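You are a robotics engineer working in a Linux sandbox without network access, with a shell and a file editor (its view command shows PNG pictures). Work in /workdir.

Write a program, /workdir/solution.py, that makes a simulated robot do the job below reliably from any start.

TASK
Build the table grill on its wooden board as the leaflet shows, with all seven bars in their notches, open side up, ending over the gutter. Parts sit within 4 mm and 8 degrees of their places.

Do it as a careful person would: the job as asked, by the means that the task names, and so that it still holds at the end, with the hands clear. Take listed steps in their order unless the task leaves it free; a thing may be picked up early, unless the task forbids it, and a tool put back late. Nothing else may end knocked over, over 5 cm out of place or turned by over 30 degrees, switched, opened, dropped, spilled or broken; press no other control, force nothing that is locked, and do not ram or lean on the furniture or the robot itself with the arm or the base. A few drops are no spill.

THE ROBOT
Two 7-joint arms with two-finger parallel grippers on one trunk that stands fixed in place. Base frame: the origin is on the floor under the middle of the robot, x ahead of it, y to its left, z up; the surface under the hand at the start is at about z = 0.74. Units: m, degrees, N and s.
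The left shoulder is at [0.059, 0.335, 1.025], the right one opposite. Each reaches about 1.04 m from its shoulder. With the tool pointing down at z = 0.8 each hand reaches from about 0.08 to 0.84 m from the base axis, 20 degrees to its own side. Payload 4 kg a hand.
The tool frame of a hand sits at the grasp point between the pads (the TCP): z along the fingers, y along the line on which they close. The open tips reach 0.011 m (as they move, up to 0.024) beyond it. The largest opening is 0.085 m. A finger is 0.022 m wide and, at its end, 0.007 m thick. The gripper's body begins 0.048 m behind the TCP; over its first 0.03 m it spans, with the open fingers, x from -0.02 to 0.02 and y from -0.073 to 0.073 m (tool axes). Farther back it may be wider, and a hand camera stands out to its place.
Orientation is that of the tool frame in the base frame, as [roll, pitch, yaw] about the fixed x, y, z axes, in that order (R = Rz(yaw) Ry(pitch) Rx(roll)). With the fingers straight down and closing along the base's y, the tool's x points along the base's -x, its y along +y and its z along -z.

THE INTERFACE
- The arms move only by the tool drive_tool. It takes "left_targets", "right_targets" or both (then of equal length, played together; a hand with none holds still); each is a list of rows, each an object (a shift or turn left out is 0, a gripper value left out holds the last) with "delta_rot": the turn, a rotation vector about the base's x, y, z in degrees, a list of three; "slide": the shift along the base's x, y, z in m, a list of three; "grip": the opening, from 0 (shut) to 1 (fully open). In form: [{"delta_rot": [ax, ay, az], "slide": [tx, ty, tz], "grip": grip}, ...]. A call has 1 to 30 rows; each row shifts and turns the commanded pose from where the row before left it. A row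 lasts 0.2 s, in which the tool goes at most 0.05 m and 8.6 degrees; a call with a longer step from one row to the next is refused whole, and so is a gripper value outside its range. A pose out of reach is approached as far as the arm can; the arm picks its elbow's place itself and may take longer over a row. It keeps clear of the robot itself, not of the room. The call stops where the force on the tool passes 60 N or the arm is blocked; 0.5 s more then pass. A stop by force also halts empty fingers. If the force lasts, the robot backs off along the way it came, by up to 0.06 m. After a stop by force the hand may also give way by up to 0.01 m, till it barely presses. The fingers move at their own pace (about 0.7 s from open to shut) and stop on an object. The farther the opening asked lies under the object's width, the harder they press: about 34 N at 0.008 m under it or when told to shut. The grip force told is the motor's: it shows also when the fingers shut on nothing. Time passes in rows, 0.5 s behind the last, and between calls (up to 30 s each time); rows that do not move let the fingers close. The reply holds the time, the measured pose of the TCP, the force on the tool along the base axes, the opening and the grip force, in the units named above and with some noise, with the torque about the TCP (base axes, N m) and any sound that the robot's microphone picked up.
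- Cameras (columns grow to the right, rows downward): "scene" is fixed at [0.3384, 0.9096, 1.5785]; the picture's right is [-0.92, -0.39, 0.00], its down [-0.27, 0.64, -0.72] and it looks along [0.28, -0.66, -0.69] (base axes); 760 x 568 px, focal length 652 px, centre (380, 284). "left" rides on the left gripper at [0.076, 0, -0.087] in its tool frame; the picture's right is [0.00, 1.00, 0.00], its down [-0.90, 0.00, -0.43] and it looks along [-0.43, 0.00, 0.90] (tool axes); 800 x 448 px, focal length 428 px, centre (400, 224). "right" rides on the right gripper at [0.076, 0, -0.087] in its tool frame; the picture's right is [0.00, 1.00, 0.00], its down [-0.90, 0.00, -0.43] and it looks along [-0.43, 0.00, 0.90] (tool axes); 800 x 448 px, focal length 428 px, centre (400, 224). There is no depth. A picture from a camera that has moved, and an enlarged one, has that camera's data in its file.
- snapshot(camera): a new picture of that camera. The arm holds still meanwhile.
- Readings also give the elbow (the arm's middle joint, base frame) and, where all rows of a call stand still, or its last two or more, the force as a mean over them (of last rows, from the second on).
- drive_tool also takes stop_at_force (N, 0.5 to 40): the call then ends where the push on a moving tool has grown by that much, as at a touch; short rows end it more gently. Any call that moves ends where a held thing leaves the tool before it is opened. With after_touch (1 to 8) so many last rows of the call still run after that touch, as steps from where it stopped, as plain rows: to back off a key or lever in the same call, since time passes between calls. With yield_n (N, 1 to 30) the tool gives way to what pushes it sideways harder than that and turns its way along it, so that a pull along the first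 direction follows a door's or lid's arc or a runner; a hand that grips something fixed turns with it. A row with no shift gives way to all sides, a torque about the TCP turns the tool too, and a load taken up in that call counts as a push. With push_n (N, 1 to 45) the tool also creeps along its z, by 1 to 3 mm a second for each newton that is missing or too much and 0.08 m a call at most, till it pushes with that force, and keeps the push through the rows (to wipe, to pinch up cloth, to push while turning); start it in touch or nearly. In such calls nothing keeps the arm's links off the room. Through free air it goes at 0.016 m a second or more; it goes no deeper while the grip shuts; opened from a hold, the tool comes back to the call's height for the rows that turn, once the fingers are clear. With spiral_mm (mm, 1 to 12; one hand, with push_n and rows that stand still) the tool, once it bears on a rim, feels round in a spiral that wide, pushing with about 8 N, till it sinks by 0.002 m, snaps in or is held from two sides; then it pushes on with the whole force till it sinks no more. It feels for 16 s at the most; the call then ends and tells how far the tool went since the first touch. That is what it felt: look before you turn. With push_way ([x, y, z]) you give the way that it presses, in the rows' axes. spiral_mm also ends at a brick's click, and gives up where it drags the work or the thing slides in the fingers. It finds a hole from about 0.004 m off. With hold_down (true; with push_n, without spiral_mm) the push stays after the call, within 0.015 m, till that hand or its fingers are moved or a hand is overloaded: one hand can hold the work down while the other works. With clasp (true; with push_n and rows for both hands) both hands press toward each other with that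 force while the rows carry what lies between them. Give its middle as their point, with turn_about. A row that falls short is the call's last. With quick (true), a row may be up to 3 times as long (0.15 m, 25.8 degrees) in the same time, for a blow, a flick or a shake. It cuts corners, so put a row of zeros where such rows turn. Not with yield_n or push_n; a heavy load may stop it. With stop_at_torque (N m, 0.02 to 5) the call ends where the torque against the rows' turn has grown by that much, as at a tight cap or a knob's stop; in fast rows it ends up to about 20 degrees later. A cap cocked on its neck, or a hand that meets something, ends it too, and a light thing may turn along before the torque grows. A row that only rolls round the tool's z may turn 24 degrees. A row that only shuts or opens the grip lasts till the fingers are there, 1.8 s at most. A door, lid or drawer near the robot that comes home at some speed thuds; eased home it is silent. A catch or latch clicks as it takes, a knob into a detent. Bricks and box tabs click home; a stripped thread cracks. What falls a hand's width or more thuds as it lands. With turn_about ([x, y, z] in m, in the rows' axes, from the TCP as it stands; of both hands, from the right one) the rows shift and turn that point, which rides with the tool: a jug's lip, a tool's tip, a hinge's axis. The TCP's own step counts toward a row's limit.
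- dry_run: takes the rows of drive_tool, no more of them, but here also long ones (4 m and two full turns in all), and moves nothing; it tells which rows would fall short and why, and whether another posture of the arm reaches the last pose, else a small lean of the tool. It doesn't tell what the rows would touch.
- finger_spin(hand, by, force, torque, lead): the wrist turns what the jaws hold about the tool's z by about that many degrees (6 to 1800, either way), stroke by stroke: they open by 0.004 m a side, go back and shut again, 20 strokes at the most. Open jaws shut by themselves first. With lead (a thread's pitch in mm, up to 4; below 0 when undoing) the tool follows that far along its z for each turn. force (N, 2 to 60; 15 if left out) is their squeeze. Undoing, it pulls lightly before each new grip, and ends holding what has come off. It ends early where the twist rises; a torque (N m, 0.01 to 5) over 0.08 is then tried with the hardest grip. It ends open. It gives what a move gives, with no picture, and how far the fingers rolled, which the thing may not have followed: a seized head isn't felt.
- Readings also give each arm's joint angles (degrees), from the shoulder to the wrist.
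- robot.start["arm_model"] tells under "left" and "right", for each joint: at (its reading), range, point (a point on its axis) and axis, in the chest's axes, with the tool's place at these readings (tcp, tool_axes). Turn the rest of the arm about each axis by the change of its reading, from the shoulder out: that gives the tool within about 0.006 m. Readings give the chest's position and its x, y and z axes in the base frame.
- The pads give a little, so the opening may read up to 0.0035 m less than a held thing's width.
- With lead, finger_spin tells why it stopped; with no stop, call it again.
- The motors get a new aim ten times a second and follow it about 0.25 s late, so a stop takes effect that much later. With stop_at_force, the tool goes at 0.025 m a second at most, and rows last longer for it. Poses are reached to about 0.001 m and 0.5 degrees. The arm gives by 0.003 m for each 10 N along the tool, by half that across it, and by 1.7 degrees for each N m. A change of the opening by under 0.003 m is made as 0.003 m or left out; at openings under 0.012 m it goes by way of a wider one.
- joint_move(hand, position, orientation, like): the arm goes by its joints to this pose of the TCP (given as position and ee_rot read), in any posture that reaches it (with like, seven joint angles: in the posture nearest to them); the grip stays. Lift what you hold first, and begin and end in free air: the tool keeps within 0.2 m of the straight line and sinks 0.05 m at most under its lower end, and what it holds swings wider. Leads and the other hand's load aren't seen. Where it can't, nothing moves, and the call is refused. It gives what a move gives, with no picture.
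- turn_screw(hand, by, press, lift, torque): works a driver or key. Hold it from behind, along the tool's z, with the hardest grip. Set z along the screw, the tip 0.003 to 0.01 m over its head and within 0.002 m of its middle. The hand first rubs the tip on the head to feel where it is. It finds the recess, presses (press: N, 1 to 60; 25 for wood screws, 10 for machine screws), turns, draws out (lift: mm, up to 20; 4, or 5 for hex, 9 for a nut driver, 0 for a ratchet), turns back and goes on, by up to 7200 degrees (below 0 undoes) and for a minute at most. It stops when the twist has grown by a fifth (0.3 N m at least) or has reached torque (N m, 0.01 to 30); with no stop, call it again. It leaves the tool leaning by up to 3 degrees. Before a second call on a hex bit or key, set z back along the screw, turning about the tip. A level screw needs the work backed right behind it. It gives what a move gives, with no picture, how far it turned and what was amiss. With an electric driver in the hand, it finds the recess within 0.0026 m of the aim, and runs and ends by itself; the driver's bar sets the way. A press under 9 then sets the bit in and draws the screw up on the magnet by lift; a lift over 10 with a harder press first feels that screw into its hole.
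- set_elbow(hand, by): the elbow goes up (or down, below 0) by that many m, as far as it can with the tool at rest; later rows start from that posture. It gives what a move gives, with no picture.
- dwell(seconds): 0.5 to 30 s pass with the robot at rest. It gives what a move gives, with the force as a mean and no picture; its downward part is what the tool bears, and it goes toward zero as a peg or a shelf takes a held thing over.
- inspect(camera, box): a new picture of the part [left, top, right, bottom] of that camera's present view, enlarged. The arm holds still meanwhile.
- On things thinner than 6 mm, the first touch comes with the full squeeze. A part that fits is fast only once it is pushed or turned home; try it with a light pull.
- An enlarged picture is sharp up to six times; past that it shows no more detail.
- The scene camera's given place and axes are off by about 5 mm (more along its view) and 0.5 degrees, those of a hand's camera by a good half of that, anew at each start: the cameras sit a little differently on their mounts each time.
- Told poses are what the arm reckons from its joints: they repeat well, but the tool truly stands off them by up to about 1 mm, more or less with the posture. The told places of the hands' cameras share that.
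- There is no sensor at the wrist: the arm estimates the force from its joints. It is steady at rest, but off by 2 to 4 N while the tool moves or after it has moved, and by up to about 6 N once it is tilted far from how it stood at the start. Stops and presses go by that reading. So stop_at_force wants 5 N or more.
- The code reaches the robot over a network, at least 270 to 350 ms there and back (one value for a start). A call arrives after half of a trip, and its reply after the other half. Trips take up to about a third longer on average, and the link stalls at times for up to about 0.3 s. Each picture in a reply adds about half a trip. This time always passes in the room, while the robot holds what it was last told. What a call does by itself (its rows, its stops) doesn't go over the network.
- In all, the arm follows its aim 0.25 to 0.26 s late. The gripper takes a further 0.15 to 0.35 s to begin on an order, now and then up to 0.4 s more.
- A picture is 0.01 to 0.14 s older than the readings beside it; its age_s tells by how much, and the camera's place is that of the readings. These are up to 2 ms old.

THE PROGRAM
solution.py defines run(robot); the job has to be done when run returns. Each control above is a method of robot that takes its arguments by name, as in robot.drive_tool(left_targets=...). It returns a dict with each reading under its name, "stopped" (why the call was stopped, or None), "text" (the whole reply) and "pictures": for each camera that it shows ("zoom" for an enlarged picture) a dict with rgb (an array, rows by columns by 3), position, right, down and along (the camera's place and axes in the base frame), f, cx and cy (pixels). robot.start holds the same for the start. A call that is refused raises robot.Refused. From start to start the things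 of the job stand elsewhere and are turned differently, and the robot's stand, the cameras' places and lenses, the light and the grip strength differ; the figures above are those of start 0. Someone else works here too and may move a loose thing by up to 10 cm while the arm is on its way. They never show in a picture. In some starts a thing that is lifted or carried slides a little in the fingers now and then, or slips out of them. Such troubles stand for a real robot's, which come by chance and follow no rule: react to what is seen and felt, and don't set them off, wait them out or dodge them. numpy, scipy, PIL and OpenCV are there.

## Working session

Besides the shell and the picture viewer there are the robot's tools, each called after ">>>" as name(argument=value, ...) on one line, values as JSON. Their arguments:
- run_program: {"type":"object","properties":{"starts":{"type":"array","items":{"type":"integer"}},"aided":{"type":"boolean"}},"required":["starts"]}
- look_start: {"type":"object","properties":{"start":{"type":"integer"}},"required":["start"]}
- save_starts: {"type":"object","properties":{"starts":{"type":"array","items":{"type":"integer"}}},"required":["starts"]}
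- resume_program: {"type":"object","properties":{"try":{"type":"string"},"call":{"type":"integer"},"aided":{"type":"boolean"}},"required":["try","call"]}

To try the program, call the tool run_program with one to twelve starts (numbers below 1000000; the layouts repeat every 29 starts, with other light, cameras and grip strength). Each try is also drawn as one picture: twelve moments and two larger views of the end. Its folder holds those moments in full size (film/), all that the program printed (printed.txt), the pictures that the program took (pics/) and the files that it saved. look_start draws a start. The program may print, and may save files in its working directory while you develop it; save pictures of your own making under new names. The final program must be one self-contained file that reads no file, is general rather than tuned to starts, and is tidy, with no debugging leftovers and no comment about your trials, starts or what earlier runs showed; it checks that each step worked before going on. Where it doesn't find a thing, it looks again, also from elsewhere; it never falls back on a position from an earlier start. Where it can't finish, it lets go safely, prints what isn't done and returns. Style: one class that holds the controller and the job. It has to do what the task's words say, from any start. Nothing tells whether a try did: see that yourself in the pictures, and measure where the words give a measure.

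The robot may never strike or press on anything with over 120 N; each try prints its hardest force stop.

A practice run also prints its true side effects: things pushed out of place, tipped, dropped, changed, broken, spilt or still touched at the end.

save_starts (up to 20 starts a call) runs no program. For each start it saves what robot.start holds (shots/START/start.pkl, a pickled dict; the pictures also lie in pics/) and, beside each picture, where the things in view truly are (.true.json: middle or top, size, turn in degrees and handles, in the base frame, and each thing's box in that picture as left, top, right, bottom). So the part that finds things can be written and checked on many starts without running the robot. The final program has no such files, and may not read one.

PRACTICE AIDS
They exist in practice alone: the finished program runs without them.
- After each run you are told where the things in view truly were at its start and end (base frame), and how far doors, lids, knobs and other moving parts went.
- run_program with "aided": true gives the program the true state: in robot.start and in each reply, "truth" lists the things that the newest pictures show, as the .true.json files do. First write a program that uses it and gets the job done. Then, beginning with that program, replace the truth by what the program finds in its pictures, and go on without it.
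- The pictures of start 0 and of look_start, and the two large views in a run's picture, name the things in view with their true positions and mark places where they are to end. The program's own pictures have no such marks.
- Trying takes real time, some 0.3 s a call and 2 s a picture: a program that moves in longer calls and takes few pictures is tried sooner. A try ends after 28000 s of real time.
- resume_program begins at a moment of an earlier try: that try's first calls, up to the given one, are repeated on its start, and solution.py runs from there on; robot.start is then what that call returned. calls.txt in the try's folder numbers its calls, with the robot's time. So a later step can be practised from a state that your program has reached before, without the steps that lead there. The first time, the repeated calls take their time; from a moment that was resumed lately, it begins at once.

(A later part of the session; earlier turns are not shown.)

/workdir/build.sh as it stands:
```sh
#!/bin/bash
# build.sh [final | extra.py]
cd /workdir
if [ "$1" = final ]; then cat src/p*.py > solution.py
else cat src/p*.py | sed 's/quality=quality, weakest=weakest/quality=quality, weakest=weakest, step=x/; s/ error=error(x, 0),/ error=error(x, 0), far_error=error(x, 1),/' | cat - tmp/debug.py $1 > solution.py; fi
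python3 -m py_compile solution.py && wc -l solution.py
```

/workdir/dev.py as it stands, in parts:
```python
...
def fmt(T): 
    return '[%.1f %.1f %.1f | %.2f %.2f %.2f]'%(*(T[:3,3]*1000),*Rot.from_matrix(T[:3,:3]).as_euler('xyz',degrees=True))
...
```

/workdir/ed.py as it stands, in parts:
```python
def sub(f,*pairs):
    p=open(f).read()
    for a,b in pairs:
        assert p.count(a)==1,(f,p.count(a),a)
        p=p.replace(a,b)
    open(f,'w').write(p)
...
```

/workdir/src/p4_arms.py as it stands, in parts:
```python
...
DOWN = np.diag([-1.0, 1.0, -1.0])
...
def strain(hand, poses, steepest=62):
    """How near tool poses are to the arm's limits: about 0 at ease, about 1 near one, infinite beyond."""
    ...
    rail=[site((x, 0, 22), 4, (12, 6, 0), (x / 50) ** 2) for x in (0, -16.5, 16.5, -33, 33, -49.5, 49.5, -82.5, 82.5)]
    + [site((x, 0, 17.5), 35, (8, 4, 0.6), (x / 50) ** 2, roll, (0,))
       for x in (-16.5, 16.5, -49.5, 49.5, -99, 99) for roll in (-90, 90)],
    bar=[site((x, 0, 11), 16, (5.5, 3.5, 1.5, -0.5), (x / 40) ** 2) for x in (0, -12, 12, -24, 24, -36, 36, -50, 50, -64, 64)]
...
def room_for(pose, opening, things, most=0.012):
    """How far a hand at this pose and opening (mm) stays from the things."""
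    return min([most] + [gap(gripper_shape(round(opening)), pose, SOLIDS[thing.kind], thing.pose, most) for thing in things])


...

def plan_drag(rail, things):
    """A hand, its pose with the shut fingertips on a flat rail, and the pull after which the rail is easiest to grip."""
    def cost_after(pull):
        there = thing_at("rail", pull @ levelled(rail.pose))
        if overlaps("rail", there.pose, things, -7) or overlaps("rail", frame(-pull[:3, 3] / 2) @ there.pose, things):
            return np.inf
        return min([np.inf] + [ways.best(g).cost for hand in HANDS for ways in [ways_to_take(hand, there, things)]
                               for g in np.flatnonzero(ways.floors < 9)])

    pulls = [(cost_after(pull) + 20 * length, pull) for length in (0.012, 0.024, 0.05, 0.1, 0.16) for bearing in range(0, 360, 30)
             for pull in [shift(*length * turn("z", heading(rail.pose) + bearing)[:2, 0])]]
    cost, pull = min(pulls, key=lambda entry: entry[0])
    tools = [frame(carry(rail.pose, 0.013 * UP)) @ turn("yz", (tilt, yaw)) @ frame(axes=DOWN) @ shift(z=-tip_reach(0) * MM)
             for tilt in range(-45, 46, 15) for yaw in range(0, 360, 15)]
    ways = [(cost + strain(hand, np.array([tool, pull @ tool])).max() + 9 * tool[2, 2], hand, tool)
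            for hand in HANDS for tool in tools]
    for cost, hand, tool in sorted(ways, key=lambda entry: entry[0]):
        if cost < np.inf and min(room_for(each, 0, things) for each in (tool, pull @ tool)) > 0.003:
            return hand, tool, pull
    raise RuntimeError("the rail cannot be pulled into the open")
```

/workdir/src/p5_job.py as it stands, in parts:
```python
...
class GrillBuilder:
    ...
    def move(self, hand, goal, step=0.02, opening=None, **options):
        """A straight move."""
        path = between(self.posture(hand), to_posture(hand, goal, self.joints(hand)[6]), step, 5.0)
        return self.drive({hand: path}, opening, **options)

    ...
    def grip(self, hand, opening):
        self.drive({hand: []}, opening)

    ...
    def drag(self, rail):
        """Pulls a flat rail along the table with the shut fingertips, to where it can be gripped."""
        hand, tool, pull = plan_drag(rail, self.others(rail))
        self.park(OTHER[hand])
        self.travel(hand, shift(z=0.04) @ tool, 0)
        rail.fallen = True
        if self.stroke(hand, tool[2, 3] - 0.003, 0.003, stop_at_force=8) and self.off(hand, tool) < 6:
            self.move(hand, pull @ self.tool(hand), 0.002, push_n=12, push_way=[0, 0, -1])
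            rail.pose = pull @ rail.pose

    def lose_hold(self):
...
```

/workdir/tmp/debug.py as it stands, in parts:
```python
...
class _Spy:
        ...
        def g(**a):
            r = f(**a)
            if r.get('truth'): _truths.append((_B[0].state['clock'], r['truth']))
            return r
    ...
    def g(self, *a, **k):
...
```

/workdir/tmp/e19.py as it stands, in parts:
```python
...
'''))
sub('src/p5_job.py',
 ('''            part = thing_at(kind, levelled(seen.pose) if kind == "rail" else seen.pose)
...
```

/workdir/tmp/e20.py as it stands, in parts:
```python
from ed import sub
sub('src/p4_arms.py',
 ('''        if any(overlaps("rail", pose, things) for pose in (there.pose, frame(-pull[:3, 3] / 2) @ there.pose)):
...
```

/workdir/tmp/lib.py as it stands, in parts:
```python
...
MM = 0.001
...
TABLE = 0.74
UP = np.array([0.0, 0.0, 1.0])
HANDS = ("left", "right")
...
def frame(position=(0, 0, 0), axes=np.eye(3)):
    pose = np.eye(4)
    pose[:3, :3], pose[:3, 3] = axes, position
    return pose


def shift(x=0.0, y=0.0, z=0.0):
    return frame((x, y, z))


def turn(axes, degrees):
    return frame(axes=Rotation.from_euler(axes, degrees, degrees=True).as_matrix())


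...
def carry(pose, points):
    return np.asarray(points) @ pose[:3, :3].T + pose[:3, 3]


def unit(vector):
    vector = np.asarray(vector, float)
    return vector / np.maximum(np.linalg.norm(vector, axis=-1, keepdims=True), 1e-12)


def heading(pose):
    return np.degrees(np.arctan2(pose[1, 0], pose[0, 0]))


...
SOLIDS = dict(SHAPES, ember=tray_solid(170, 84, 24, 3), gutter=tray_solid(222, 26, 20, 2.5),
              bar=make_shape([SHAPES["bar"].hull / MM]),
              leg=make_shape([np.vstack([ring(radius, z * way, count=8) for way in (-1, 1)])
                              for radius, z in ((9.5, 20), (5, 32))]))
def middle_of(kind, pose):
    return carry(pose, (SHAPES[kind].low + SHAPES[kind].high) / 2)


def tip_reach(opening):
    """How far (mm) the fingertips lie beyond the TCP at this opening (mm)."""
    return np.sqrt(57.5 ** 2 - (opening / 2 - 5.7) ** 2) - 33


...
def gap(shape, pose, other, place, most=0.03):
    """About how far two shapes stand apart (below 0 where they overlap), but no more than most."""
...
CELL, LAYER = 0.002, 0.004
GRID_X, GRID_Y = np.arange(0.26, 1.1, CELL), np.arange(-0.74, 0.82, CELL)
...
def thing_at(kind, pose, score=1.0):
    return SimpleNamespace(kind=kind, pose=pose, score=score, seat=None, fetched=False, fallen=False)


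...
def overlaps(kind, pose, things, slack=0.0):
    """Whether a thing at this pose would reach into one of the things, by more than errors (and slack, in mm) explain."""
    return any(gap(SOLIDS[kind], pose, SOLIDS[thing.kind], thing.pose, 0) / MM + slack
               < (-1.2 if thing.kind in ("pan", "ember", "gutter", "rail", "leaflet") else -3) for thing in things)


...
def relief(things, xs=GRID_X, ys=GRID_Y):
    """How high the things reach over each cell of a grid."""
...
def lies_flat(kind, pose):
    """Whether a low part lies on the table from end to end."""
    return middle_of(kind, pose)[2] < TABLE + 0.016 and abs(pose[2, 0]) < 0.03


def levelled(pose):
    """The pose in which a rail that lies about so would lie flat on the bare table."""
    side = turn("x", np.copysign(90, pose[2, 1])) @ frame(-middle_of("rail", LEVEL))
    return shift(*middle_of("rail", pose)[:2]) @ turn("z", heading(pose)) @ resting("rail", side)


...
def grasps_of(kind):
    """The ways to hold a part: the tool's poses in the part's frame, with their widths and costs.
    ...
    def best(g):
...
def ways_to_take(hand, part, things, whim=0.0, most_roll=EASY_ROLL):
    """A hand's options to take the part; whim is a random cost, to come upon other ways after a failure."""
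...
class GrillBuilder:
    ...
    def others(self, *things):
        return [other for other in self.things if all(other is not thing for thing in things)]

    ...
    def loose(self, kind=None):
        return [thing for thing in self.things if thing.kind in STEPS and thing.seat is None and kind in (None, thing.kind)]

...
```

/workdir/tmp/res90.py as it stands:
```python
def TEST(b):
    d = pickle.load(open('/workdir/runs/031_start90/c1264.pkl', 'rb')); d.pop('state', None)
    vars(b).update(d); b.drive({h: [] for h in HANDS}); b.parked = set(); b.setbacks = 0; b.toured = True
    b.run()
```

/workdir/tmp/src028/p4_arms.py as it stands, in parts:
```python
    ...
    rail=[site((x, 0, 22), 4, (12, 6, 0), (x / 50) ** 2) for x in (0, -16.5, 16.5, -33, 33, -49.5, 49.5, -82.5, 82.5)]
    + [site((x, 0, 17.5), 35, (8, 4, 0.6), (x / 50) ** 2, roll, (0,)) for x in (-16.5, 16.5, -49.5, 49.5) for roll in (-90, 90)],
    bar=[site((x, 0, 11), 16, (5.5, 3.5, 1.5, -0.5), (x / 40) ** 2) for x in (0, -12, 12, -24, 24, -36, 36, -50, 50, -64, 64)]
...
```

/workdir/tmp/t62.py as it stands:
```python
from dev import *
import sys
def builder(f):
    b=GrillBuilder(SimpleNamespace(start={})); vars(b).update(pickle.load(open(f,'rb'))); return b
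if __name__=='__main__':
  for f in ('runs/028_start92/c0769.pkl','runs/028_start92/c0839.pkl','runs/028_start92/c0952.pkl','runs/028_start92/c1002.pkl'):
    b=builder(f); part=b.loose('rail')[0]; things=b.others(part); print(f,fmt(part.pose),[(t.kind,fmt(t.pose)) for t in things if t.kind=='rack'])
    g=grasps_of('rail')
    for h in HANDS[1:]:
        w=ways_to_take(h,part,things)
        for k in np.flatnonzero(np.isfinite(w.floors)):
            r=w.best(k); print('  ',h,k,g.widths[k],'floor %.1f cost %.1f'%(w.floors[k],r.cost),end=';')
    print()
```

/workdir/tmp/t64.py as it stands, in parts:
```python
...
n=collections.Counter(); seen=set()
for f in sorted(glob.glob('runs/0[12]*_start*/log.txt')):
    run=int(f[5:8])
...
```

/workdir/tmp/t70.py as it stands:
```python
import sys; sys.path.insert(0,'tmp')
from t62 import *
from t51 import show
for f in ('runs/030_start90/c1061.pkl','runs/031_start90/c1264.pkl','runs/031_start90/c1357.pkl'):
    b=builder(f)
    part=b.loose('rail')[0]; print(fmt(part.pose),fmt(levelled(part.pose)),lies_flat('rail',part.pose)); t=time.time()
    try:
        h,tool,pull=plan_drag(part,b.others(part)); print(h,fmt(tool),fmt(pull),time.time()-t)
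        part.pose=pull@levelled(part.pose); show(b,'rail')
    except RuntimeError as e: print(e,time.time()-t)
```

```bash
cd /workdir; cat > tmp/e21.py <<'EOF'
from ed import sub
sub('src/p4_arms.py',
 ('''        if overlaps("rail", there.pose, things, -7) or overlaps("rail", frame(-pull[:3, 3] / 2) @ there.pose, things):
''','''        if (any(gap(SOLIDS["rail"], there.pose, SOLIDS[thing.kind], thing.pose) < 0.003 for thing in things)
                or overlaps("rail", frame(-pull[:3, 3] / 2) @ there.pose, things)):
'''))
EOF
PYTHONPATH=. python3 tmp/e21.py; ./build.sh; ./py tmp/t70.py; ./build.sh tmp/res90.py
```

```text
2019 solution.py
[667.2 -295.3 742.0 | 91.26 -0.04 -96.55] [667.2 -295.3 742.0 | 90.00 0.00 -96.55] True
right [639.5 -302.4 758.9 | 180.00 -45.00 30.00] [-11.0 -4.8 0.0 | 0.00 0.00 0.00] 1.3198354244232178
cost 5.7 seat 1 right [627.5 -396.5 764.7 | 180.00 0.00 83.45] w 35 55 roll 0 put left [572.3 -9.0 834.0 | 0.00 0.00 -89.64] 2.3s
[633.6 -336.3 742.1 | 78.12 0.16 86.02] [633.2 -336.3 742.0 | 90.00 0.00 86.02] True
right [646.3 -337.2 769.0 | 180.00 0.00 30.00] [-10.5 21.6 0.0 | 0.00 0.00 0.00] 0.2004237174987793
cost 5.9 seat 1 right [633.3 -414.7 764.7 | 180.00 0.00 86.02] w 35 55 roll 0 put left [572.6 -8.9 834.0 | 0.00 0.00 -89.58] 2.0s
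[633.6 -336.3 742.8 | 78.11 0.03 86.06] [633.2 -336.3 742.0 | 90.00 0.00 86.06] True
right [646.3 -337.2 769.7 | 180.00 0.00 30.00] [-6.7 -10.0 0.0 | 0.00 0.00 0.00] 1.025127649307251
cost 4.4 seat 1 right [640.6 -396.8 764.7 | -180.00 0.00 86.06] w 35 55 roll 0 put left [572.0 -9.1 834.0 | 0.00 0.00 -89.42] 0.1s
2023 solution.py
```

```bash
cd /workdir; cat > tmp/e22.py <<'EOF'
from ed import sub
sub('src/p4_arms.py',
 ('''(x / 50) ** 2, roll, (0,))
       for x in (-16.5, 16.5, -49.5, 49.5, -99, 99) for roll in (-90, 90)],''','''(x / 50) ** 2, roll, (0,)) for x in (-16.5, 16.5, -49.5, 49.5) for roll in (-90, 90)],'''),
 ('''frame(carry(rail.pose, 0.013 * UP))''','''frame(middle_of("rail", rail.pose))'''))
EOF
PYTHONPATH=. python3 tmp/e22.py; ./build.sh; ./py tmp/t70.py; ./build.sh tmp/res90.py
```

```text
2018 solution.py
[667.2 -295.3 742.0 | 91.26 -0.04 -96.55] [667.2 -295.3 742.0 | 90.00 0.00 -96.55] True
right [649.8 -293.3 765.9 | 180.00 0.00 30.00] [-11.9 1.4 0.0 | 0.00 0.00 0.00] 0.9394981861114502
cost 7.0 seat 1 right [643.6 -242.8 764.7 | 180.00 0.00 83.45] w 35 43 roll 0 put left [572.3 -9.0 834.0 | 0.00 0.00 90.36] 2.6s
[633.6 -336.3 742.1 | 78.12 0.16 86.02] [633.2 -336.3 742.0 | 90.00 0.00 86.02] True
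right [650.7 -337.5 770.0 | 180.00 0.00 30.00] [-10.5 21.6 0.0 | 0.00 0.00 0.00] 0.1671130657196045
cost 6.9 seat 1 right [639.0 -332.4 764.7 | -180.00 0.00 -93.98] w 35 43 roll 0 put left [572.6 -8.9 834.0 | 0.00 0.00 90.42] 2.2s
[633.6 -336.3 742.8 | 78.11 0.03 86.06] [633.2 -336.3 742.0 | 90.00 0.00 86.06] True
right [650.7 -337.5 770.6 | 180.00 0.00 30.00] [-6.7 -10.0 0.0 | 0.00 0.00 0.00] 0.821218729019165
cost 4.6 seat 1 right [640.6 -396.8 764.7 | -180.00 0.00 86.06] w 35 55 roll 0 put left [572.0 -9.1 834.0 | 0.00 0.00 90.58] 0.3s
2022 solution.py
```

>>> resume_program(try="031_start90", call=593, aided=true)

```text
start 90: the simulator could not run this start; take another
```

```bash
cd /workdir; ls runs | tail -3; sed -i 's#031_start90/c1264#030_start90/c1061#' tmp/res90.py; ./build.sh tmp/res90.py
```

```text
030_start96
031_start90
032_start90
2022 solution.py
```

>>> resume_program(try="030_start90", call=509, aided=true)

```text
start 90: the program ran to its end; ended at 1907 s after 285 calls; force stops 0; side effects: none; picture: runs/033_start90/film.png
truly, at the start (base frame, m): wooden grill board middle [0.619, -0.009, 0.752], turned -90.0 degrees; steel grill leg middle [0.501, 0.013, 0.772], turned -95.0 degrees; steel grill leg middle [0.685, 0.216, 0.772], turned -121.0 degrees; steel grill leg middle [0.494, 0.129, 0.772], turned -86.0 degrees; steel grill leg middle [0.473, -0.115, 0.772], turned 12.0 degrees; black fire pan middle [0.795, 0.414, 0.78], turned 96.0 degrees; brown ember pan middle [0.604, 0.344, 0.752], turned -107.0 degrees; brass grease gutter middle [0.762, -0.031, 0.75], turned -80.0 degrees; notched rail middle [0.685, -0.299, 0.765], turned -96.0 degrees; notched rail middle [0.733, -0.305,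 0.765], turned -96.0 degrees; steel channel bar middle [0.56, -0.182, 0.748], turned -89.0 degrees; steel channel bar middle [0.506, -0.232, 0.748], turned -91.0 degrees; steel channel bar middle [0.534, -0.265, 0.748], turned -90.0 degrees; steel channel bar middle [0.515, -0.32, 0.748], turned -102.0 degrees; steel channel bar middle [0.582, -0.558, 0.748], turned -127.0 degrees; steel channel bar middle [0.48, -0.396, 0.748], turned 79.0 degrees
truly, at the end (base frame, m): wooden grill board middle [0.619, -0.009, 0.752], turned -90.0 degrees; steel grill leg middle [0.56, -0.115, 0.784], turned -5.0 degrees; steel grill leg middle [0.679, 0.096, 0.784], turned 153.0 degrees; steel grill leg middle [0.559, 0.095, 0.784], turned -169.0 degrees; steel grill leg middle [0.681, -0.113, 0.784], turned -62.0 degrees; black fire pan middle [0.605, -0.009, 0.844], turned -90.0 degrees; brown ember pan middle [0.621, -0.009, 0.819], turned -89.0 degrees; brass grease gutter middle [0.526, -0.011, 0.841], turned 91.0 degrees; notched rail middle [0.637, -0.303, 0.742], turned -97.0 degrees; notched rail middle [0.669, -0.009, 0.851], turned -90.0 degrees; steel channel bar middle [0.421, -0.121, 0.748], turned 0.0 degrees; steel channel bar middle [0.506, -0.232, 0.748], turned -91.0 degrees; steel channel bar middle [0.534, -0.265, 0.748], turned -90.0 degrees; steel channel bar middle [0.515, -0.32, 0.748], turned -102.0 degrees; steel channel bar middle [0.582, -0.558, 0.748], turned -127.0 degrees; steel channel bar middle [0.48, -0.396, 0.748], turned 79.0 degrees
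1138 TROUBLE choose no rail can be found and reached
1210 TROUBLE choose no rail can be found and reached
1290 TROUBLE settle the right hand does not get to its place
1366 TROUBLE choose no rail can be found and reached
1440 TROUBLE choose no rail can be found and reached
1479 TROUBLE choose the rail cannot be pulled into the open
1546 TROUBLE choose the rail cannot be pulled into the open
1613 TROUBLE choose the rail cannot be pulled into the open
1681 TROUBLE choose the rail cannot be pulled into the open
1744 TROUBLE choose the rail cannot be pulled into the open
1807 TROUBLE choose the rail cannot be pulled into the open
1870 TROUBLE choose the rail cannot be pulled into the open
not done: rail, bar, bar, bar, bar, bar, bar, bar
end 1907.0 seated 8
```

```bash
cd /workdir; ./lg 033 90 1085 1480 190 | awk '/HUNT#|TROUBLE|PLAN|fit#|PICK/ || (/drive r/ && (/\|1?[78][0-9.]* |\|-1[78]/) && $0 ~ / (7[5-9][0-9]|80[0-9])[.|]/)' | head -60
```

```text
1101.1 HUNT#1 rail ev 943 q 0.86 w 0.85 [667.4 -295.2 741.8|89.9 0 -96.5] TRUE(-0 0 0 h-0) around [ 649.84 -293.34 743.24] cpu 8.3
1131.2 drive r [649.6 -292.3 806|179.7 -0.1 29.9] n11 err (-0.4 0.9 -0.2|-0.2 -0.2 -0.1) w 0 F [-0.6 -0.2 -1.9] q [ 4 51 0 72 0 56 26] 
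1135.3 drive r [650.1 -292.7 767.7|179.7 -0.1 29.9] n15 err (0.5 -0.4 4.5|0 0 0) w 0 F [0. 0.7 0.9] 8 STOP stopped in row 1 q [ 4 54 0 74 0 52 26] 
1137.5 drive r [643.6 -291.9 767.9|179.2 -0.8 29.9] n6 err (5.4 -0.6 0.2|-0.1 -0.9 0) w 0 F [ 4.6 -1.8 11.1] 12 [0, 0, -1] 
1137.5 TROUBLE in choose : no rail can be found and reached
1175.3 HUNT#2 rail ev 1196 q 0.84 w 0.81 [660.1 -294.5 741.8|90.8 0 -96.6] TRUE(0 -1 0 h-1) around [ 638.12 -291.85 742.89] cpu 8.4
1203.8 drive r [642.3 -292.4 805.1|-179.8 0.1 30.1] n8 err (-0.4 0.1 -1.1|0.1 0.2 0.1) w 0 F [-1.4 0.2 -2. ] 
1207.9 drive r [642.9 -292.2 767.9|-179.8 0 30] n14 err (0.6 0.2 4.7|0.1 -0.1 -0.1) w 0 F [-1.2 0.5 0.7] 8 STOP stopped in row 1 q [ 2 54 -3 75 3 52 25] 
1210.3 drive r [641.9 -285.3 767.9|179.6 -0.2 29.9] n7 err (3.8 -4.1 0|-0.4 -0.5 -0.1) w 0 F [-0.6 -7. 11.2] 12 [0, 0, -1] 
1210.3 TROUBLE in choose : no rail can be found and reached
1249.2 HUNT#3 rail ev 1217 q 0.84 w 0.82 [659.4 -287.3 741.9|90.1 0 -96.7] TRUE(-0 -1 0 h-0) around [ 637.95 -281.48 742.81] cpu 7.9
1249.2 PLAN rail cost 15.6 seat 1 part [659.4 -287.3 742|90 0 -96.7] take right [640.1 -301.7 764.7|180 0 83.3] 35 40 put left [573 -44.1 868.2|180 10 -89.5] 16 meet [576.5 -11.7 932.9|-45.7
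1249.2 PICK
1278.3 fit#4 rail q 0.86 w 0.82 (0.1 -0.1 0|0 0 0.1) [659.5 -287.4 742|90 0 -96.6] TRUE(-0 -1 0 h0)
1283.1 drive r [639.6 -301.7 804.1|179.8 -0.2 83.3] n7 err (-0.6 0 -0.6|0.2 -0.2 -0.1) w 40 F [-1. -0.5 -1.3] 10 
1286 drive r [643 -302.1 769.4|179.7 0 83.3] n8 err (2.8 -0.4 4.7|0 -0.3 -0.1) w 40.4 F [-2.2 -0.4 6.5] 10 
1287.4 drive r [642.3 -301.9 769.1|179 0 83.3] n2 err (2.1 0.2 4.4|-0.1 -0.7 0) w 40.8 F [-0.4 -0.8 11.9] 
1288.6 drive r [642.8 -301.8 768.9|179.1 0.2 83.3] n1 err (2.6 0.1 4.2|-0.2 -0.9 0) w 41.6 F [ 1. -0.8 16.1] 
1289.9 drive r [643.2 -302.1 768.9|179.4 0.2 83.3] n1 err (3 -0.3 4.2|0 -0.6 0) w 42 F [ 3.1 -1. 21.8] 
1289.9 TROUBLE in settle : the right hand does not get to its place
1330.9 HUNT#5 rail ev 1150 q 0.84 w 0.81 [659.4 -287.3 740.7|88.3 -0.1 -96.6] TRUE(0 -1 1 h-2) around [ 642.12 -285.35 742.9 ] cpu 8.2
1359.2 drive r [641 -284.9 805.9|179.8 -0.2 30.1] n5 err (-1 0.4 -0.3|-0.1 -0.3 0.1) w 0 F [-0.7 -1.7 -1.1] 
1363.4 drive r [641.3 -284.8 768|179.8 -0.2 30.1] n15 err (0.3 0.1 4.8|0 0 0) w 0 F [-0.5 -0.5 -0.4] 8 STOP stopped in row 1 q [ 0 54 -8 76 8 51 20] 
1365.8 drive r [639.6 -293.6 767.9|179.5 -0.9 30] n7 err (5.5 0.8 -0.1|0.1 -0.8 -0.1) w 0 F [ 2. 2.1 10.9] 12 [0, 0, -1] 
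1365.8 TROUBLE in choose : no rail can be found and reached
1404.9 HUNT#6 rail ev 984 q 0.86 w 0.84 [657.3 -296.1 742.6|91.2 0 -96.8] TRUE(0 0 -0 h-1) around [ 634.82 -294.89 743.37] cpu 8.4
1433.4 drive r [640.6 -294.2 806.2|-179.8 0 30.2] n5 err (0.6 -0.2 0|0.2 0.1 0.2) w 0 F [ 0.7 -0.1 -2.3] 
1437.6 drive r [640.7 -294.7 767.8|-179.9 0.1 30.1] n15 err (0.1 -0.5 4.6|-0.1 0 -0.1) w 0 F [-0.7 -1.4 -0.5] 8 STOP stopped in row 1 q [-1 54 -8 75 8 51 21] 
1439.9 drive r [638.1 -302.7 768|179.8 -0.5 30.2] n6 err (4.6 1.6 0.2|0 -0.7 0.1) w 0 F [ 2.1 0.5 11.6] 12 [0, 0, -1] 
1439.9 TROUBLE in choose : no rail can be found and reached
1478.9 HUNT#7 rail ev 1166 q 0.85 w 0.83 [654.8 -304.5 741.4|89.4 -0.2 -96.9] TRUE(-0 -1 0 h-1) around [ 632.78 -303.64 743.47] cpu 8
1478.9 TROUBLE in choose : the rail cannot be pulled into the open
```

```bash
cd /workdir; ls runs/033_start90/c*.pkl | tr '\n' ' '; cat > tmp/t72.py <<'EOF'
import sys; sys.path.insert(0,'tmp')
from t62 import *
from t51 import show
b=builder(sys.argv[1])
part=b.loose('rail')[0]; things=b.others(part); g=grasps_of('rail')
print(fmt(part.pose)); print([(t.kind,fmt(t.pose)) for t in things if t.seat is None and t.kind in('bar','rack')])
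for h in HANDS:
    w=ways_to_take(h,part,things)
    for k in np.flatnonzero(np.isfinite(w.floors)):
        r=w.best(k)
        if np.isfinite(r.cost): print('  ',h,k,g.poses[k][:3,3].round(3),'floor %.1f cost %.1f'%(w.floors[k],r.cost),r.opening)
img=((relief(b.things)-TABLE)*255/.04).clip(0,255).astype(np.uint8)[::-1,::-1]
i0=len(GRID_X)-int((.85-.26)/CELL); j0=len(GRID_Y)-int((0+.74)/CELL)
cv2.imwrite('tmp/m1.png',cv2.resize(img[i0:i0+230,j0:j0+330],None,fx=3,fy=3,interpolation=cv2.INTER_NEAREST))
EOF
./py tmp/t72.py runs/033_start90/c1478.pkl
```

```text
runs/033_start90/c1101.pkl runs/033_start90/c1175.pkl runs/033_start90/c1249.pkl runs/033_start90/c1330.pkl runs/033_start90/c1404.pkl runs/033_start90/c1478.pkl runs/033_start90/c1546.pkl runs/033_start90/c1612.pkl runs/033_start90/c1681.pkl runs/033_start90/c1743.pkl runs/033_start90/c1806.pkl runs/033_start90/c1870.pkl [654.8 -304.5 742.0 | 90.00 0.00 -96.89]
[('rack', '[701.9 -301.8 740.0 | 0.00 0.00 83.44]'), ('bar', '[415.8 -122.1 740.0 | 0.00 0.00 89.65]'), ('bar', '[480.0 -395.6 740.0 | 0.00 0.00 168.79]'), ('bar', '[515.3 -319.6 740.0 | 0.00 0.00 167.47]'), ('bar', '[505.4 -231.8 740.0 | 0.00 0.00 178.76]'), ('bar', '[533.8 -264.7 740.0 | 0.00 0.00 0.08]'), ('bar', '[567.0 -454.1 740.0 | 0.00 0.00 172.61]'), ('bar', '[578.9 -564.6 740.0 | 0.00 0.00 144.41]')]
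```

View /workdir/tmp/m1.png

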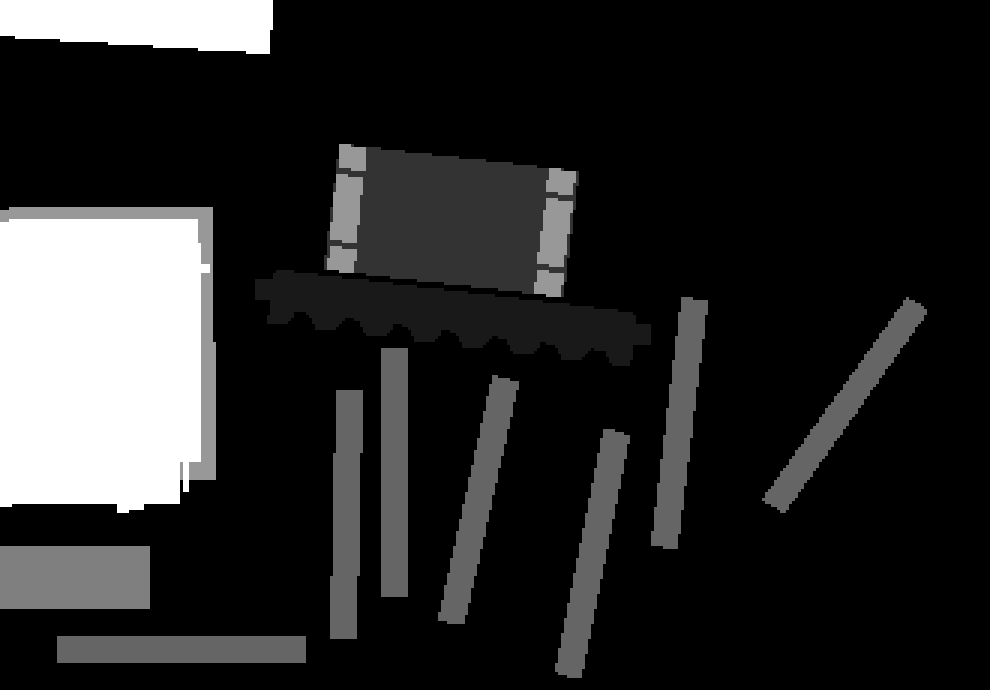

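```bash
cd /workdir; cat > tmp/e23.py <<'EOF'
from ed import sub
s=open('src/p4_arms.py').read()
s=s[:s.index('def plan_drag')]+'''def plan_drag(rail, things):
    """A hand, its pose with the shut fingertips on a flat rail, and the pull after which the rail is easiest to grip.

    Loose bars are no hindrance: the rail pushes them aside.
    """
    def cost_after(pull):
        half, whole = (shift(*share * pull) @ levelled(rail.pose) for share in (0.5, 1))
        if overlaps("rail", half, firm) or any(gap(SOLIDS["rail"], whole, SOLIDS[thing.kind], thing.pose) < 0.018 for thing in firm):
            return np.inf
        takes = [ways_to_take(hand, thing_at("rail", whole), firm) for hand in HANDS]
        return 20 * np.linalg.norm(pull) + min([np.inf] + [ways.best(g).cost for ways in takes for g in np.flatnonzero(ways.floors < 9)])

    firm = [thing for thing in things if thing.kind != "bar"]
    pull = min((length * turn("z", heading(rail.pose) + bearing)[:3, 0] for length in (0.012, 0.024, 0.035, 0.06, 0.1, 0.16)
                for bearing in range(0, 360, 30)), key=cost_after)
    tools = np.array([frame(middle_of("rail", rail.pose)) @ turn("yz", (tilt, yaw)) @ frame(axes=DOWN) @ shift(z=-tip_reach(0) * MM)
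                      for tilt in range(-45, 46, 15) for yaw in range(0, 360, 15)])
    costs = cost_after(pull) + 9 * tools[:, 2, 2]
    ways = [(cost, hand, tool) for hand in HANDS
            for cost, tool in zip(costs + np.maximum(strain(hand, tools), strain(hand, shift(*pull) @ tools)), tools)]
    for cost, hand, tool in sorted(ways, key=lambda entry: entry[0]):
        if cost < np.inf and min(room_for(tool, 0, things), room_for(shift(*pull) @ tool, 0, firm)) > 0.003:
            return hand, tool, pull
    raise RuntimeError("the rail cannot be pulled into the open")
'''
open('src/p4_arms.py','w').write(s)
sub('src/p5_job.py',
 ('''        """Pulls a flat rail along the table with the shut fingertips, to where it can be gripped."""
''','''        """Pulls a flat rail along the table to where it can be gripped; too far at first, to make room for the fingers."""
'''),
 ('''            self.move(hand, pull @ self.tool(hand), 0.002, push_n=12, push_way=[0, 0, -1])
            rail.pose = pull @ rail.pose
''','''            for way in (pull + 0.02 * unit(pull), -0.024 * unit(pull)):
                self.move(hand, shift(*way) @ self.tool(hand), 0.003, push_n=12, push_way=[0, 0, -1])
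            rail.pose = shift(*pull) @ rail.pose
'''))
EOF
PYTHONPATH=. python3 tmp/e23.py; ./build.sh; cat > tmp/t70.py <<'EOF'
import sys; sys.path.insert(0,'tmp')
from t62 import *
from t51 import show
for f in ('runs/030_start90/c1061.pkl','runs/031_start90/c1264.pkl','runs/031_start90/c1357.pkl','runs/033_start90/c1478.pkl'):
    b=builder(f)
    part=b.loose('rail')[0]; print(fmt(part.pose),lies_flat('rail',part.pose)); t=time.time()
    try:
        h,tool,pull=plan_drag(part,b.others(part)); print('  ',h,fmt(tool),pull.round(3),time.time()-t)
    except RuntimeError as e: print(e,time.time()-t)
EOF
./py tmp/t70.py; ./build.sh tmp/res90.py
```

```text
2022 solution.py
[667.2 -295.3 742.0 | 91.26 -0.04 -96.55] True
   right [649.8 -293.3 765.9 | 180.00 0.00 30.00] [-0.032 -0.014  0.   ] 0.8644795417785645
[633.6 -336.3 742.1 | 78.12 0.16 86.02] True
   right [650.7 -337.5 770.0 | 180.00 0.00 30.00] [-0.024  0.002  0.   ] 1.2337453365325928
[633.6 -336.3 742.8 | 78.11 0.03 86.06] True
   right [650.7 -337.5 770.6 | 180.00 0.00 30.00] [-0.029  0.02   0.   ] 1.2425317764282227
[654.8 -304.5 742.0 | 90.00 0.00 -96.89] True
   right [637.4 -302.5 766.2 | 180.00 0.00 30.00] [-0.024  0.003  0.   ] 1.028658390045166
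2026 solution.py
```

>>> resume_program(try="030_start90", call=509, aided=true)

```text
start 90: the program ran to its end; ended at 2327 s after 377 calls; force stops 0; side effects: asado rail1 on the floor; picture: runs/034_start90/film.png
truly, at the start (base frame, m): wooden grill board middle [0.619, -0.009, 0.752], turned -90.0 degrees; steel grill leg middle [0.501, 0.013, 0.772], turned -95.0 degrees; steel grill leg middle [0.685, 0.216, 0.772], turned -121.0 degrees; steel grill leg middle [0.494, 0.129, 0.772], turned -86.0 degrees; steel grill leg middle [0.473, -0.115, 0.772], turned 12.0 degrees; black fire pan middle [0.795, 0.414, 0.78], turned 96.0 degrees; brown ember pan middle [0.604, 0.344, 0.752], turned -107.0 degrees; brass grease gutter middle [0.762, -0.031, 0.75], turned -80.0 degrees; notched rail middle [0.685, -0.299, 0.765], turned -96.0 degrees; notched rail middle [0.733, -0.305, 0.765], turned -96.0 degrees; steel channel bar middle [0.56, -0.182, 0.748], turned -89.0 degrees; steel channel bar middle [0.506, -0.232, 0.748], turned -91.0 degrees; steel channel bar middle [0.534, -0.265, 0.748], turned -90.0 degrees; steel channel bar middle [0.515, -0.32, 0.748], turned -102.0 degrees; steel channel bar middle [0.582, -0.558, 0.748], turned -127.0 degrees; steel channel bar middle [0.48, -0.396, 0.748], turned 79.0 degrees
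truly, at the end (base frame, m): wooden grill board middle [0.619, -0.009, 0.752], turned -89.0 degrees; steel grill leg middle [0.56, -0.115, 0.784], turned -6.0 degrees; steel grill leg middle [0.679, 0.096, 0.784], turned 153.0 degrees; steel grill leg middle [0.559, 0.096, 0.784], turned -169.0 degrees; steel grill leg middle [0.68, -0.114, 0.784], turned -63.0 degrees; black fire pan middle [0.603, -0.009, 0.844], turned -90.0 degrees; brown ember pan middle [0.619, -0.01, 0.819], turned -90.0 degrees; brass grease gutter middle [0.525, -0.011, 0.841], turned 90.0 degrees; notched rail middle [0.178, 0.182, 0.002], turned -58.0 degrees; notched rail middle [0.666, -0.009, 0.851], turned -90.0 degrees; steel channel bar middle [0.421, -0.121, 0.748], turned 0.0 degrees; steel channel bar middle [0.506, -0.232, 0.748], turned -91.0 degrees; steel channel bar middle [0.514, -0.272, 0.748], turned -96.0 degrees; steel channel bar middle [0.513, -0.324, 0.748], turned -106.0 degrees; steel channel bar middle [0.582, -0.558, 0.748], turned -127.0 degrees; steel channel bar middle [0.48, -0.396, 0.748], turned 79.0 degrees
1145 TROUBLE choose no rail can be found and reached
1226 TROUBLE drive the fingers are empty
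1340 TROUBLE survey a part is missing
1449 TROUBLE choose no rail can be found and reached
1561 TROUBLE choose no rail can be found and reached
1669 TROUBLE choose no rail can be found and reached
1772 TROUBLE choose no rail can be found and reached
1874 TROUBLE choose no rail can be found and reached
1979 TROUBLE choose no rail can be found and reached
2088 TROUBLE choose no rail can be found and reached
2203 TROUBLE choose no rail can be found and reached
2310 TROUBLE choose no rail can be found and reached
not done: rail, bar, bar, bar, bar, bar, bar, bar
end 2327.1 seated 8
```

```bash
cd /workdir; ./lg 034 90 1128 1232 230 | awk '!(/drive/ && $1>1146 && $1<1200)' | head -50
```

```text
1133.2 drive r [650.1 -293.6 805.6|180 0 29.9] n11 err (0 -0.3 -0.6|0 0 -0.1) w 0 F [-0.6 -0.5 -0.5] q [ 3 51 0 72 0 57 26] 
1137.4 drive r [650.1 -293.4 767.9|180 -0.1 29.9] n15 err (0 0.2 4.7|0 -0.1 0) w 0 F [-0.6 -0.7 0.1] 8 STOP stopped in row 1 q [ 4 54 1 73 -1 52 27] 
1142.3 drive r [604.7 -314.1 767.9|179.6 -0.9 30] n19 err (5.1 1.2 0|0.1 -0.9 0.1) w 0 F [ 5.2 1.1 10.9] 12 [0, 0, -1] q [ 2 49 1 86 -1 44 29] 
1145.2 drive r [622.9 -306.3 767.7|179.8 -0.3 29.9] n9 err (-3.8 -1.8 -0.2|-0.1 0.6 -0.1) w 0 F [-1.6 -2.7 9. ] 12 [0, 0, -1] q [ 3 51 1 81 -1 48 28] 
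1145.2 TROUBLE in choose : no rail can be found and reached
1145.2 BACK_OFF
1147.7 SURVEY
1163 HUNT
1163 PARK
1183.2 HUNT#2 rail ev 1253 q 0.84 w 0.82 [640.6 -307.2 742.1|90.4 -0.1 -94] TRUE(-0 -0 0 h-1) around [ 617.96 -307.18 742.58] cpu 8.4
1183.2 PLAN rail cost 5.1 seat 1 part [640.6 -307.2 742|90 0 -94] take right [622 -322.4 764.7|180 0 86] 35 55 put left [572.3 -44.2 868.2|180 10 -89.6] 16 meet [576.5 -11.7 932.9|45.7 7 -167.1] held [16.5 17.5 22.7|-90 0 180] cpu
1183.2 PICK
1183.2 PARK
1205.7 drive r [618.5 -335.4 940.7|179.8 -25.2 80.2] n15 err (0.8 1.3 -0.1|-0.3 -0.1 0.1) w 84.8 F [-0.2 -2.5 -2.5] q [-28 42 -26 75 -9 66 92] 
1208.3 drive r [621.6 -322 835.1|179.9 -0.3 85.9] n4 err (-0.4 0.4 0.4|0.3 -0.1 -0.1) w 54.8 F [-1.7 -0.9 -1.8] 
1208.3 fit#3 rail q 0.88 w 0.85 (-0.1 0.1 0|0 0 0) [640.5 -307 742|90 0 -94] TRUE(-0 -0 0 h0)
1210.3 drive r [621.6 -322.3 835.3|179.9 -0.3 85.9] w 54.8 F [-1.7 -0.8 -1.8] 
1212.8 drive r [621.9 -322.8 804.3|-179.7 -0.1 86] n7 err (0 -0.5 -0.4|0.1 0.3 0) w 54.8 F [-1.4 -0.4 -0.1] 10 
1215.4 drive r [621.7 -321.9 763.9|180 0.4 86] n8 err (-0.2 0.4 -0.8|-0.4 0 0) w 54.8 F [-1.1 -0.6 0.5] 10 
1217.6 drive r [621.7 -321.8 763.8|179.8 0.2 86] w 34.8 F [-1. -0.4 0. ] 
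1219.4 drive r [621.7 -321.6 794.2|179.8 0.3 86] n4 err (0 0.2 0.4|-0.1 0 0) w 34.8 F [-1. 0. -5.6] 
1219.4 HAND_OVER
1225.8 TROUBLE in drive : the fingers are empty
1225.8 BACK_OFF
1228 drive r [557.7 -19 1018.7|-135.8 -7.3 13.1] n6 err (-0.2 0.1 -0.4|0 -0.1 0.1) w 0 F [ 1.3 -0.9 -3.9] 
1228 SURVEY
1231.8 drive l [539.9 510.4 1055.3|179.9 -0.1 0] n13 err (-0.1 0.4 0.3|-0.1 -0.1 0) w 85.2 F [ 1.7 0. -1.4] q [ -5 29 28 68 -13 86 31] 
1231.8 drive r [540.8 -50 1055.6|-179.7 0 0] n7 err (0.8 0 0.6|0.3 0 0) w 85.2 F [-1.2 0. -1.9] 
```

```bash
cd /workdir; for f in runs/0[23]*/log.txt; do awk -v f=$f '/PLAN/ {if (on) print f, t, "OK", z, m; on=0; if ($0 ~ /PLAN rail/ && $0 ~ /\] 35 /) {on=1; t=$1; match($0,/part \[[^]]*\]/); z=substr($0,RSTART,RLENGTH); match($0,/meet \[[^]]*\]/); m=substr($0,RSTART,RLENGTH)}} /TROUBLE/ {if (on) {print f, t, $1, $4,$6,$7,$8,$9,$10, z, m; on=0}} END {if (on) print f,t,"END OK",z,m}' $f; done | sed 's#runs/##; s#/log.txt##' | cut -c1-200
```

```text
022_start89 860.7 910.9 drive stopped in row 11 (left part [563.1 -73.2 839.1|78.8 -12.6 -118.9] meet [576.5 11.7 932.9|45.7 -7.0 -12.9]
028_start60 2137.8 OK part [730.9 -333.4 761.3|89.5 -0.1 103.2] meet [587.7 87.1 935.1|-28.9 -11.4 -43.7]
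028_start92 1002.6 OK part [792.5 -285.3 762.4|90.9 -0.1 -87.9] meet [576.7 -14.5 935.7|-46.3 -6.9 13.1]
029_start60 943.9 END OK part [747.9 -333.8 761.7|91.0 0.2 -84.5] meet [576.7 -14.5 935.7|-46.3 -6.9 13.1]
029_start99 896.9 END OK part [803.2 -176.8 762.1|90.2 0.0 -86.5] meet [576.7 -14.5 935.7|46.3 6.9 -166.9]
031_start90 1100.7 1142.4 drive the fingers are empty  part [667.4 -295.1 742.0|90.0 0.0 -96.5] meet [630.6 0.4 933.6|44.5 0.1 -168.0]
032_start90 1650.6 1689.3 drive the fingers are empty  part [630.7 -335.8 742.0|90.0 0.0 85.6] meet [562.2 -7.7 933.6|-44.5 0.1 -8.1]
032_start90 1766.3 1806.3 drive the fingers are empty  part [610.9 -330.7 742.0|90.0 0.0 81.1] meet [562.2 -7.7 933.6|44.5 -0.1 171.9]
032_start90 1890.6 1925.5 drive the fingers are empty  part [596.7 -325.6 742.0|90.0 0.0 75.1] meet [573.7 102.2 927.9|28.5 19.4 139.2]
032_start90 2007.5 END OK part [578.1 -316.4 742.0|90.0 0.0 70.4] meet [562.2 -7.7 933.6|44.5 -0.1 171.9]
033_start90 1249.2 1289.9 settle the right hand does not part [659.4 -287.3 742.0|90.0 0.0 -96.7] meet [576.5 -11.7 932.9|-45.7 -7.0 12.9]
034_start90 1183.2 1225.8 drive the fingers are empty  part [640.6 -307.2 742.0|90.0 0.0 -94.0] meet [576.5 -11.7 932.9|45.7 7.0 -167.1]
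```

```bash
cd /workdir; grep -H "PLAN rail" runs/023*/log.txt | sed 's#runs/##; s#/log.txt##; s/  */ /g' | cut -c1-230 | grep -v "748.0|"; ./lg 032 90 1675 1692 200 | tail -12; ./lg 032 90 1915 1930 200 | tail -8;  ./lg 032 90 2030 2100 200 | tail -12; sed -n '/^[0-9]* 121[79]\./,/^[0-9]* 122[89]/p' runs/034_start90/calls.txt
```

```text
023_start88: 895.0 PLAN rail cost 0.5 seat 1 part [742.9 -348.9 740.3|-0.1 0.1 59.6] take right [734.5 -363.0 774.7|179.9 0.1 59.6] 4 24 put right [559.3 98.0 868.4|180.0 0.0 88.3] 16 meet False held [16.5 0.0 34.4|180.0 0.0 180.0
023_start88: 956.2 PLAN rail cost 0.6 seat 1 part [762.1 -381.9 741.6|-0.3 -0.3 59.6] take right [752.4 -398.0 775.7|179.7 -10.3 59.6] 4 24 put right [557.4 96.4 868.2|-180.0 -10.0 88.2] 16 meet False held [12.4 0.0 36.9|180.0 10.
023_start88:1030.2 PLAN rail cost 0.9 seat 1 part [761.1 -381.7 739.9|-0.0 0.1 59.7] take right [750.7 -399.5 785.9|180.0 -9.9 59.7] 4 24 put right [557.6 94.7 880.0|-180.0 -10.0 88.2] 16 meet False held [12.4 0.0 48.9|180.0 10.0 
023_start91: 579.5 PLAN rail cost 0.2 seat 1 part [628.6 -487.2 740.4|-0.0 0.0 -0.0] take right [626.4 -487.2 774.6|180.0 -10.0 -0.0] 4 24 put right [618.4 48.2 868.2|180.0 -10.0 89.7] 16 meet False held [-3.8 0.0 34.0|180.0 10.0 
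023_start91: 641.8 PLAN rail cost 0.3 seat 1 part [636.7 -528.4 740.7|-0.1 -0.1 0.0] take right [634.5 -528.3 774.9|179.9 -10.1 0.1] 4 24 put right [618.1 48.7 868.2|180.0 -10.0 90.0] 16 meet False held [-3.8 0.0 34.0|180.0 -10.0 
023_start94:1052.4 PLAN rail cost 0.8 seat 1 part [597.9 -400.4 739.8|0.1 -0.0 135.0] take right [596.4 -398.8 774.0|179.9 -10.0 -44.9] 4 24 put right [547.2 150.5 868.2|180.0 -10.0 91.3] 16 meet False held [-3.8 0.0 34.0|180.0 -1
023_start94:1115.5 PLAN rail cost 1.1 seat 1 part [634.3 -382.2 741.8|0.2 0.3 134.9] take right [632.8 -380.5 776.0|179.8 -10.3 -45.1] 4 24 put right [547.8 150.1 868.2|-180.0 -10.0 91.4] 16 meet False held [-3.8 0.0 34.0|180.0 10
1676.6 drive r [644.3 -386.6 834.7|179.8 0.3 -94.3] n7 err (-0.1 -0.1 0|0.3 0.2 0.1) w 55.2 F [-1.6 -0.5 -0.5] 
1676.6 fit#9 rail q 0.78 w 0.73 (0 0.1 0|0 0 -0.1) [630.7 -335.7 742|90 0 85.5] TRUE(-0 -1 1 h2)
1678.5 drive r [644.4 -386.6 834.9|179.8 0.3 -94.2] w 55.2 F [-1.9 -0.4 -0.4] 
1681 drive r [644.6 -386.5 804.6|-180 -0.2 -94.7] n7 err (0.3 0 -0.1|-0.2 0 -0.2) w 55.2 F [-0.7 0.4 0. ] 10 
1683.7 drive r [645.3 -387.1 767.2|-179.5 0.1 -94.4] n8 err (1 -0.6 2.5|0.1 -0.5 0.1) w 55.6 F [-1. -0.4 3.5] 10 
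1684.9 drive r [645.6 -387 767.2|-179.6 -0.2 -94.5] n1 err (1.3 -0.5 2.5|-0.3 -0.4 -0.1) w 56 F [-0.5 -0.7 7. ] 
1686.2 drive r [645.8 -387 766.8|-179.3 -0.1 -94.5] n1 err (1.5 0 2.1|0.1 -0.3 0) w 56.4 F [-0.4 -0.6 8.9] 
1687.5 drive r [645.7 -387 766.7|-179.4 0 -94.5] n1 err (1.4 0 2|0.1 -0.6 0) w 56.8 F [ 1.6 -0.9 11.8] 
1689.3 TROUBLE in drive : the fingers are empty
1689.3 BACK_OFF
1917.2 drive r [601.4 -378.1 803.7|-179.8 0.1 75.2] n7 err (0.7 -0.4 -1|0 0.2 0.2) w 54.8 F [-0.8 -0.9 0.7] 10 
1919.9 drive r [600.9 -377.5 767.4|179.5 -0.3 74.6] n8 err (0.2 0.2 2.7|0.2 -0.6 -0.4) w 55.2 F [-1.5 -0.5 4.7] 10 
1921.2 drive r [603.5 -378.3 766.9|179.5 0.2 75] n1 err (2.6 -0.8 2.2|-0.5 -0.4 0) w 55.6 F [-1.4 -0.2 6.8] 
1922.4 drive r [601.9 -377.9 766.9|179.4 0.2 75.4] n1 err (1.2 -0.2 2.2|0 -0.5 0.4) w 56 F [ 0.2 -1.4 10.7] 
1923.7 drive r [602.4 -378 766.8|179.6 0 75.3] n1 err (1.7 -0.1 2.1|0.2 -0.4 -0.1) w 56.4 F [ 0.9 -0.6 12.9] 
1925.5 TROUBLE in drive : the fingers are empty
1925.5 BACK_OFF
1928.7 BACK_OFF
565 1217.6 s drive_tool
566 1219.4 s drive_tool
567 1224.0 s drive_tool
568 1225.8 s dwell
569 1228.0 s drive_tool
```

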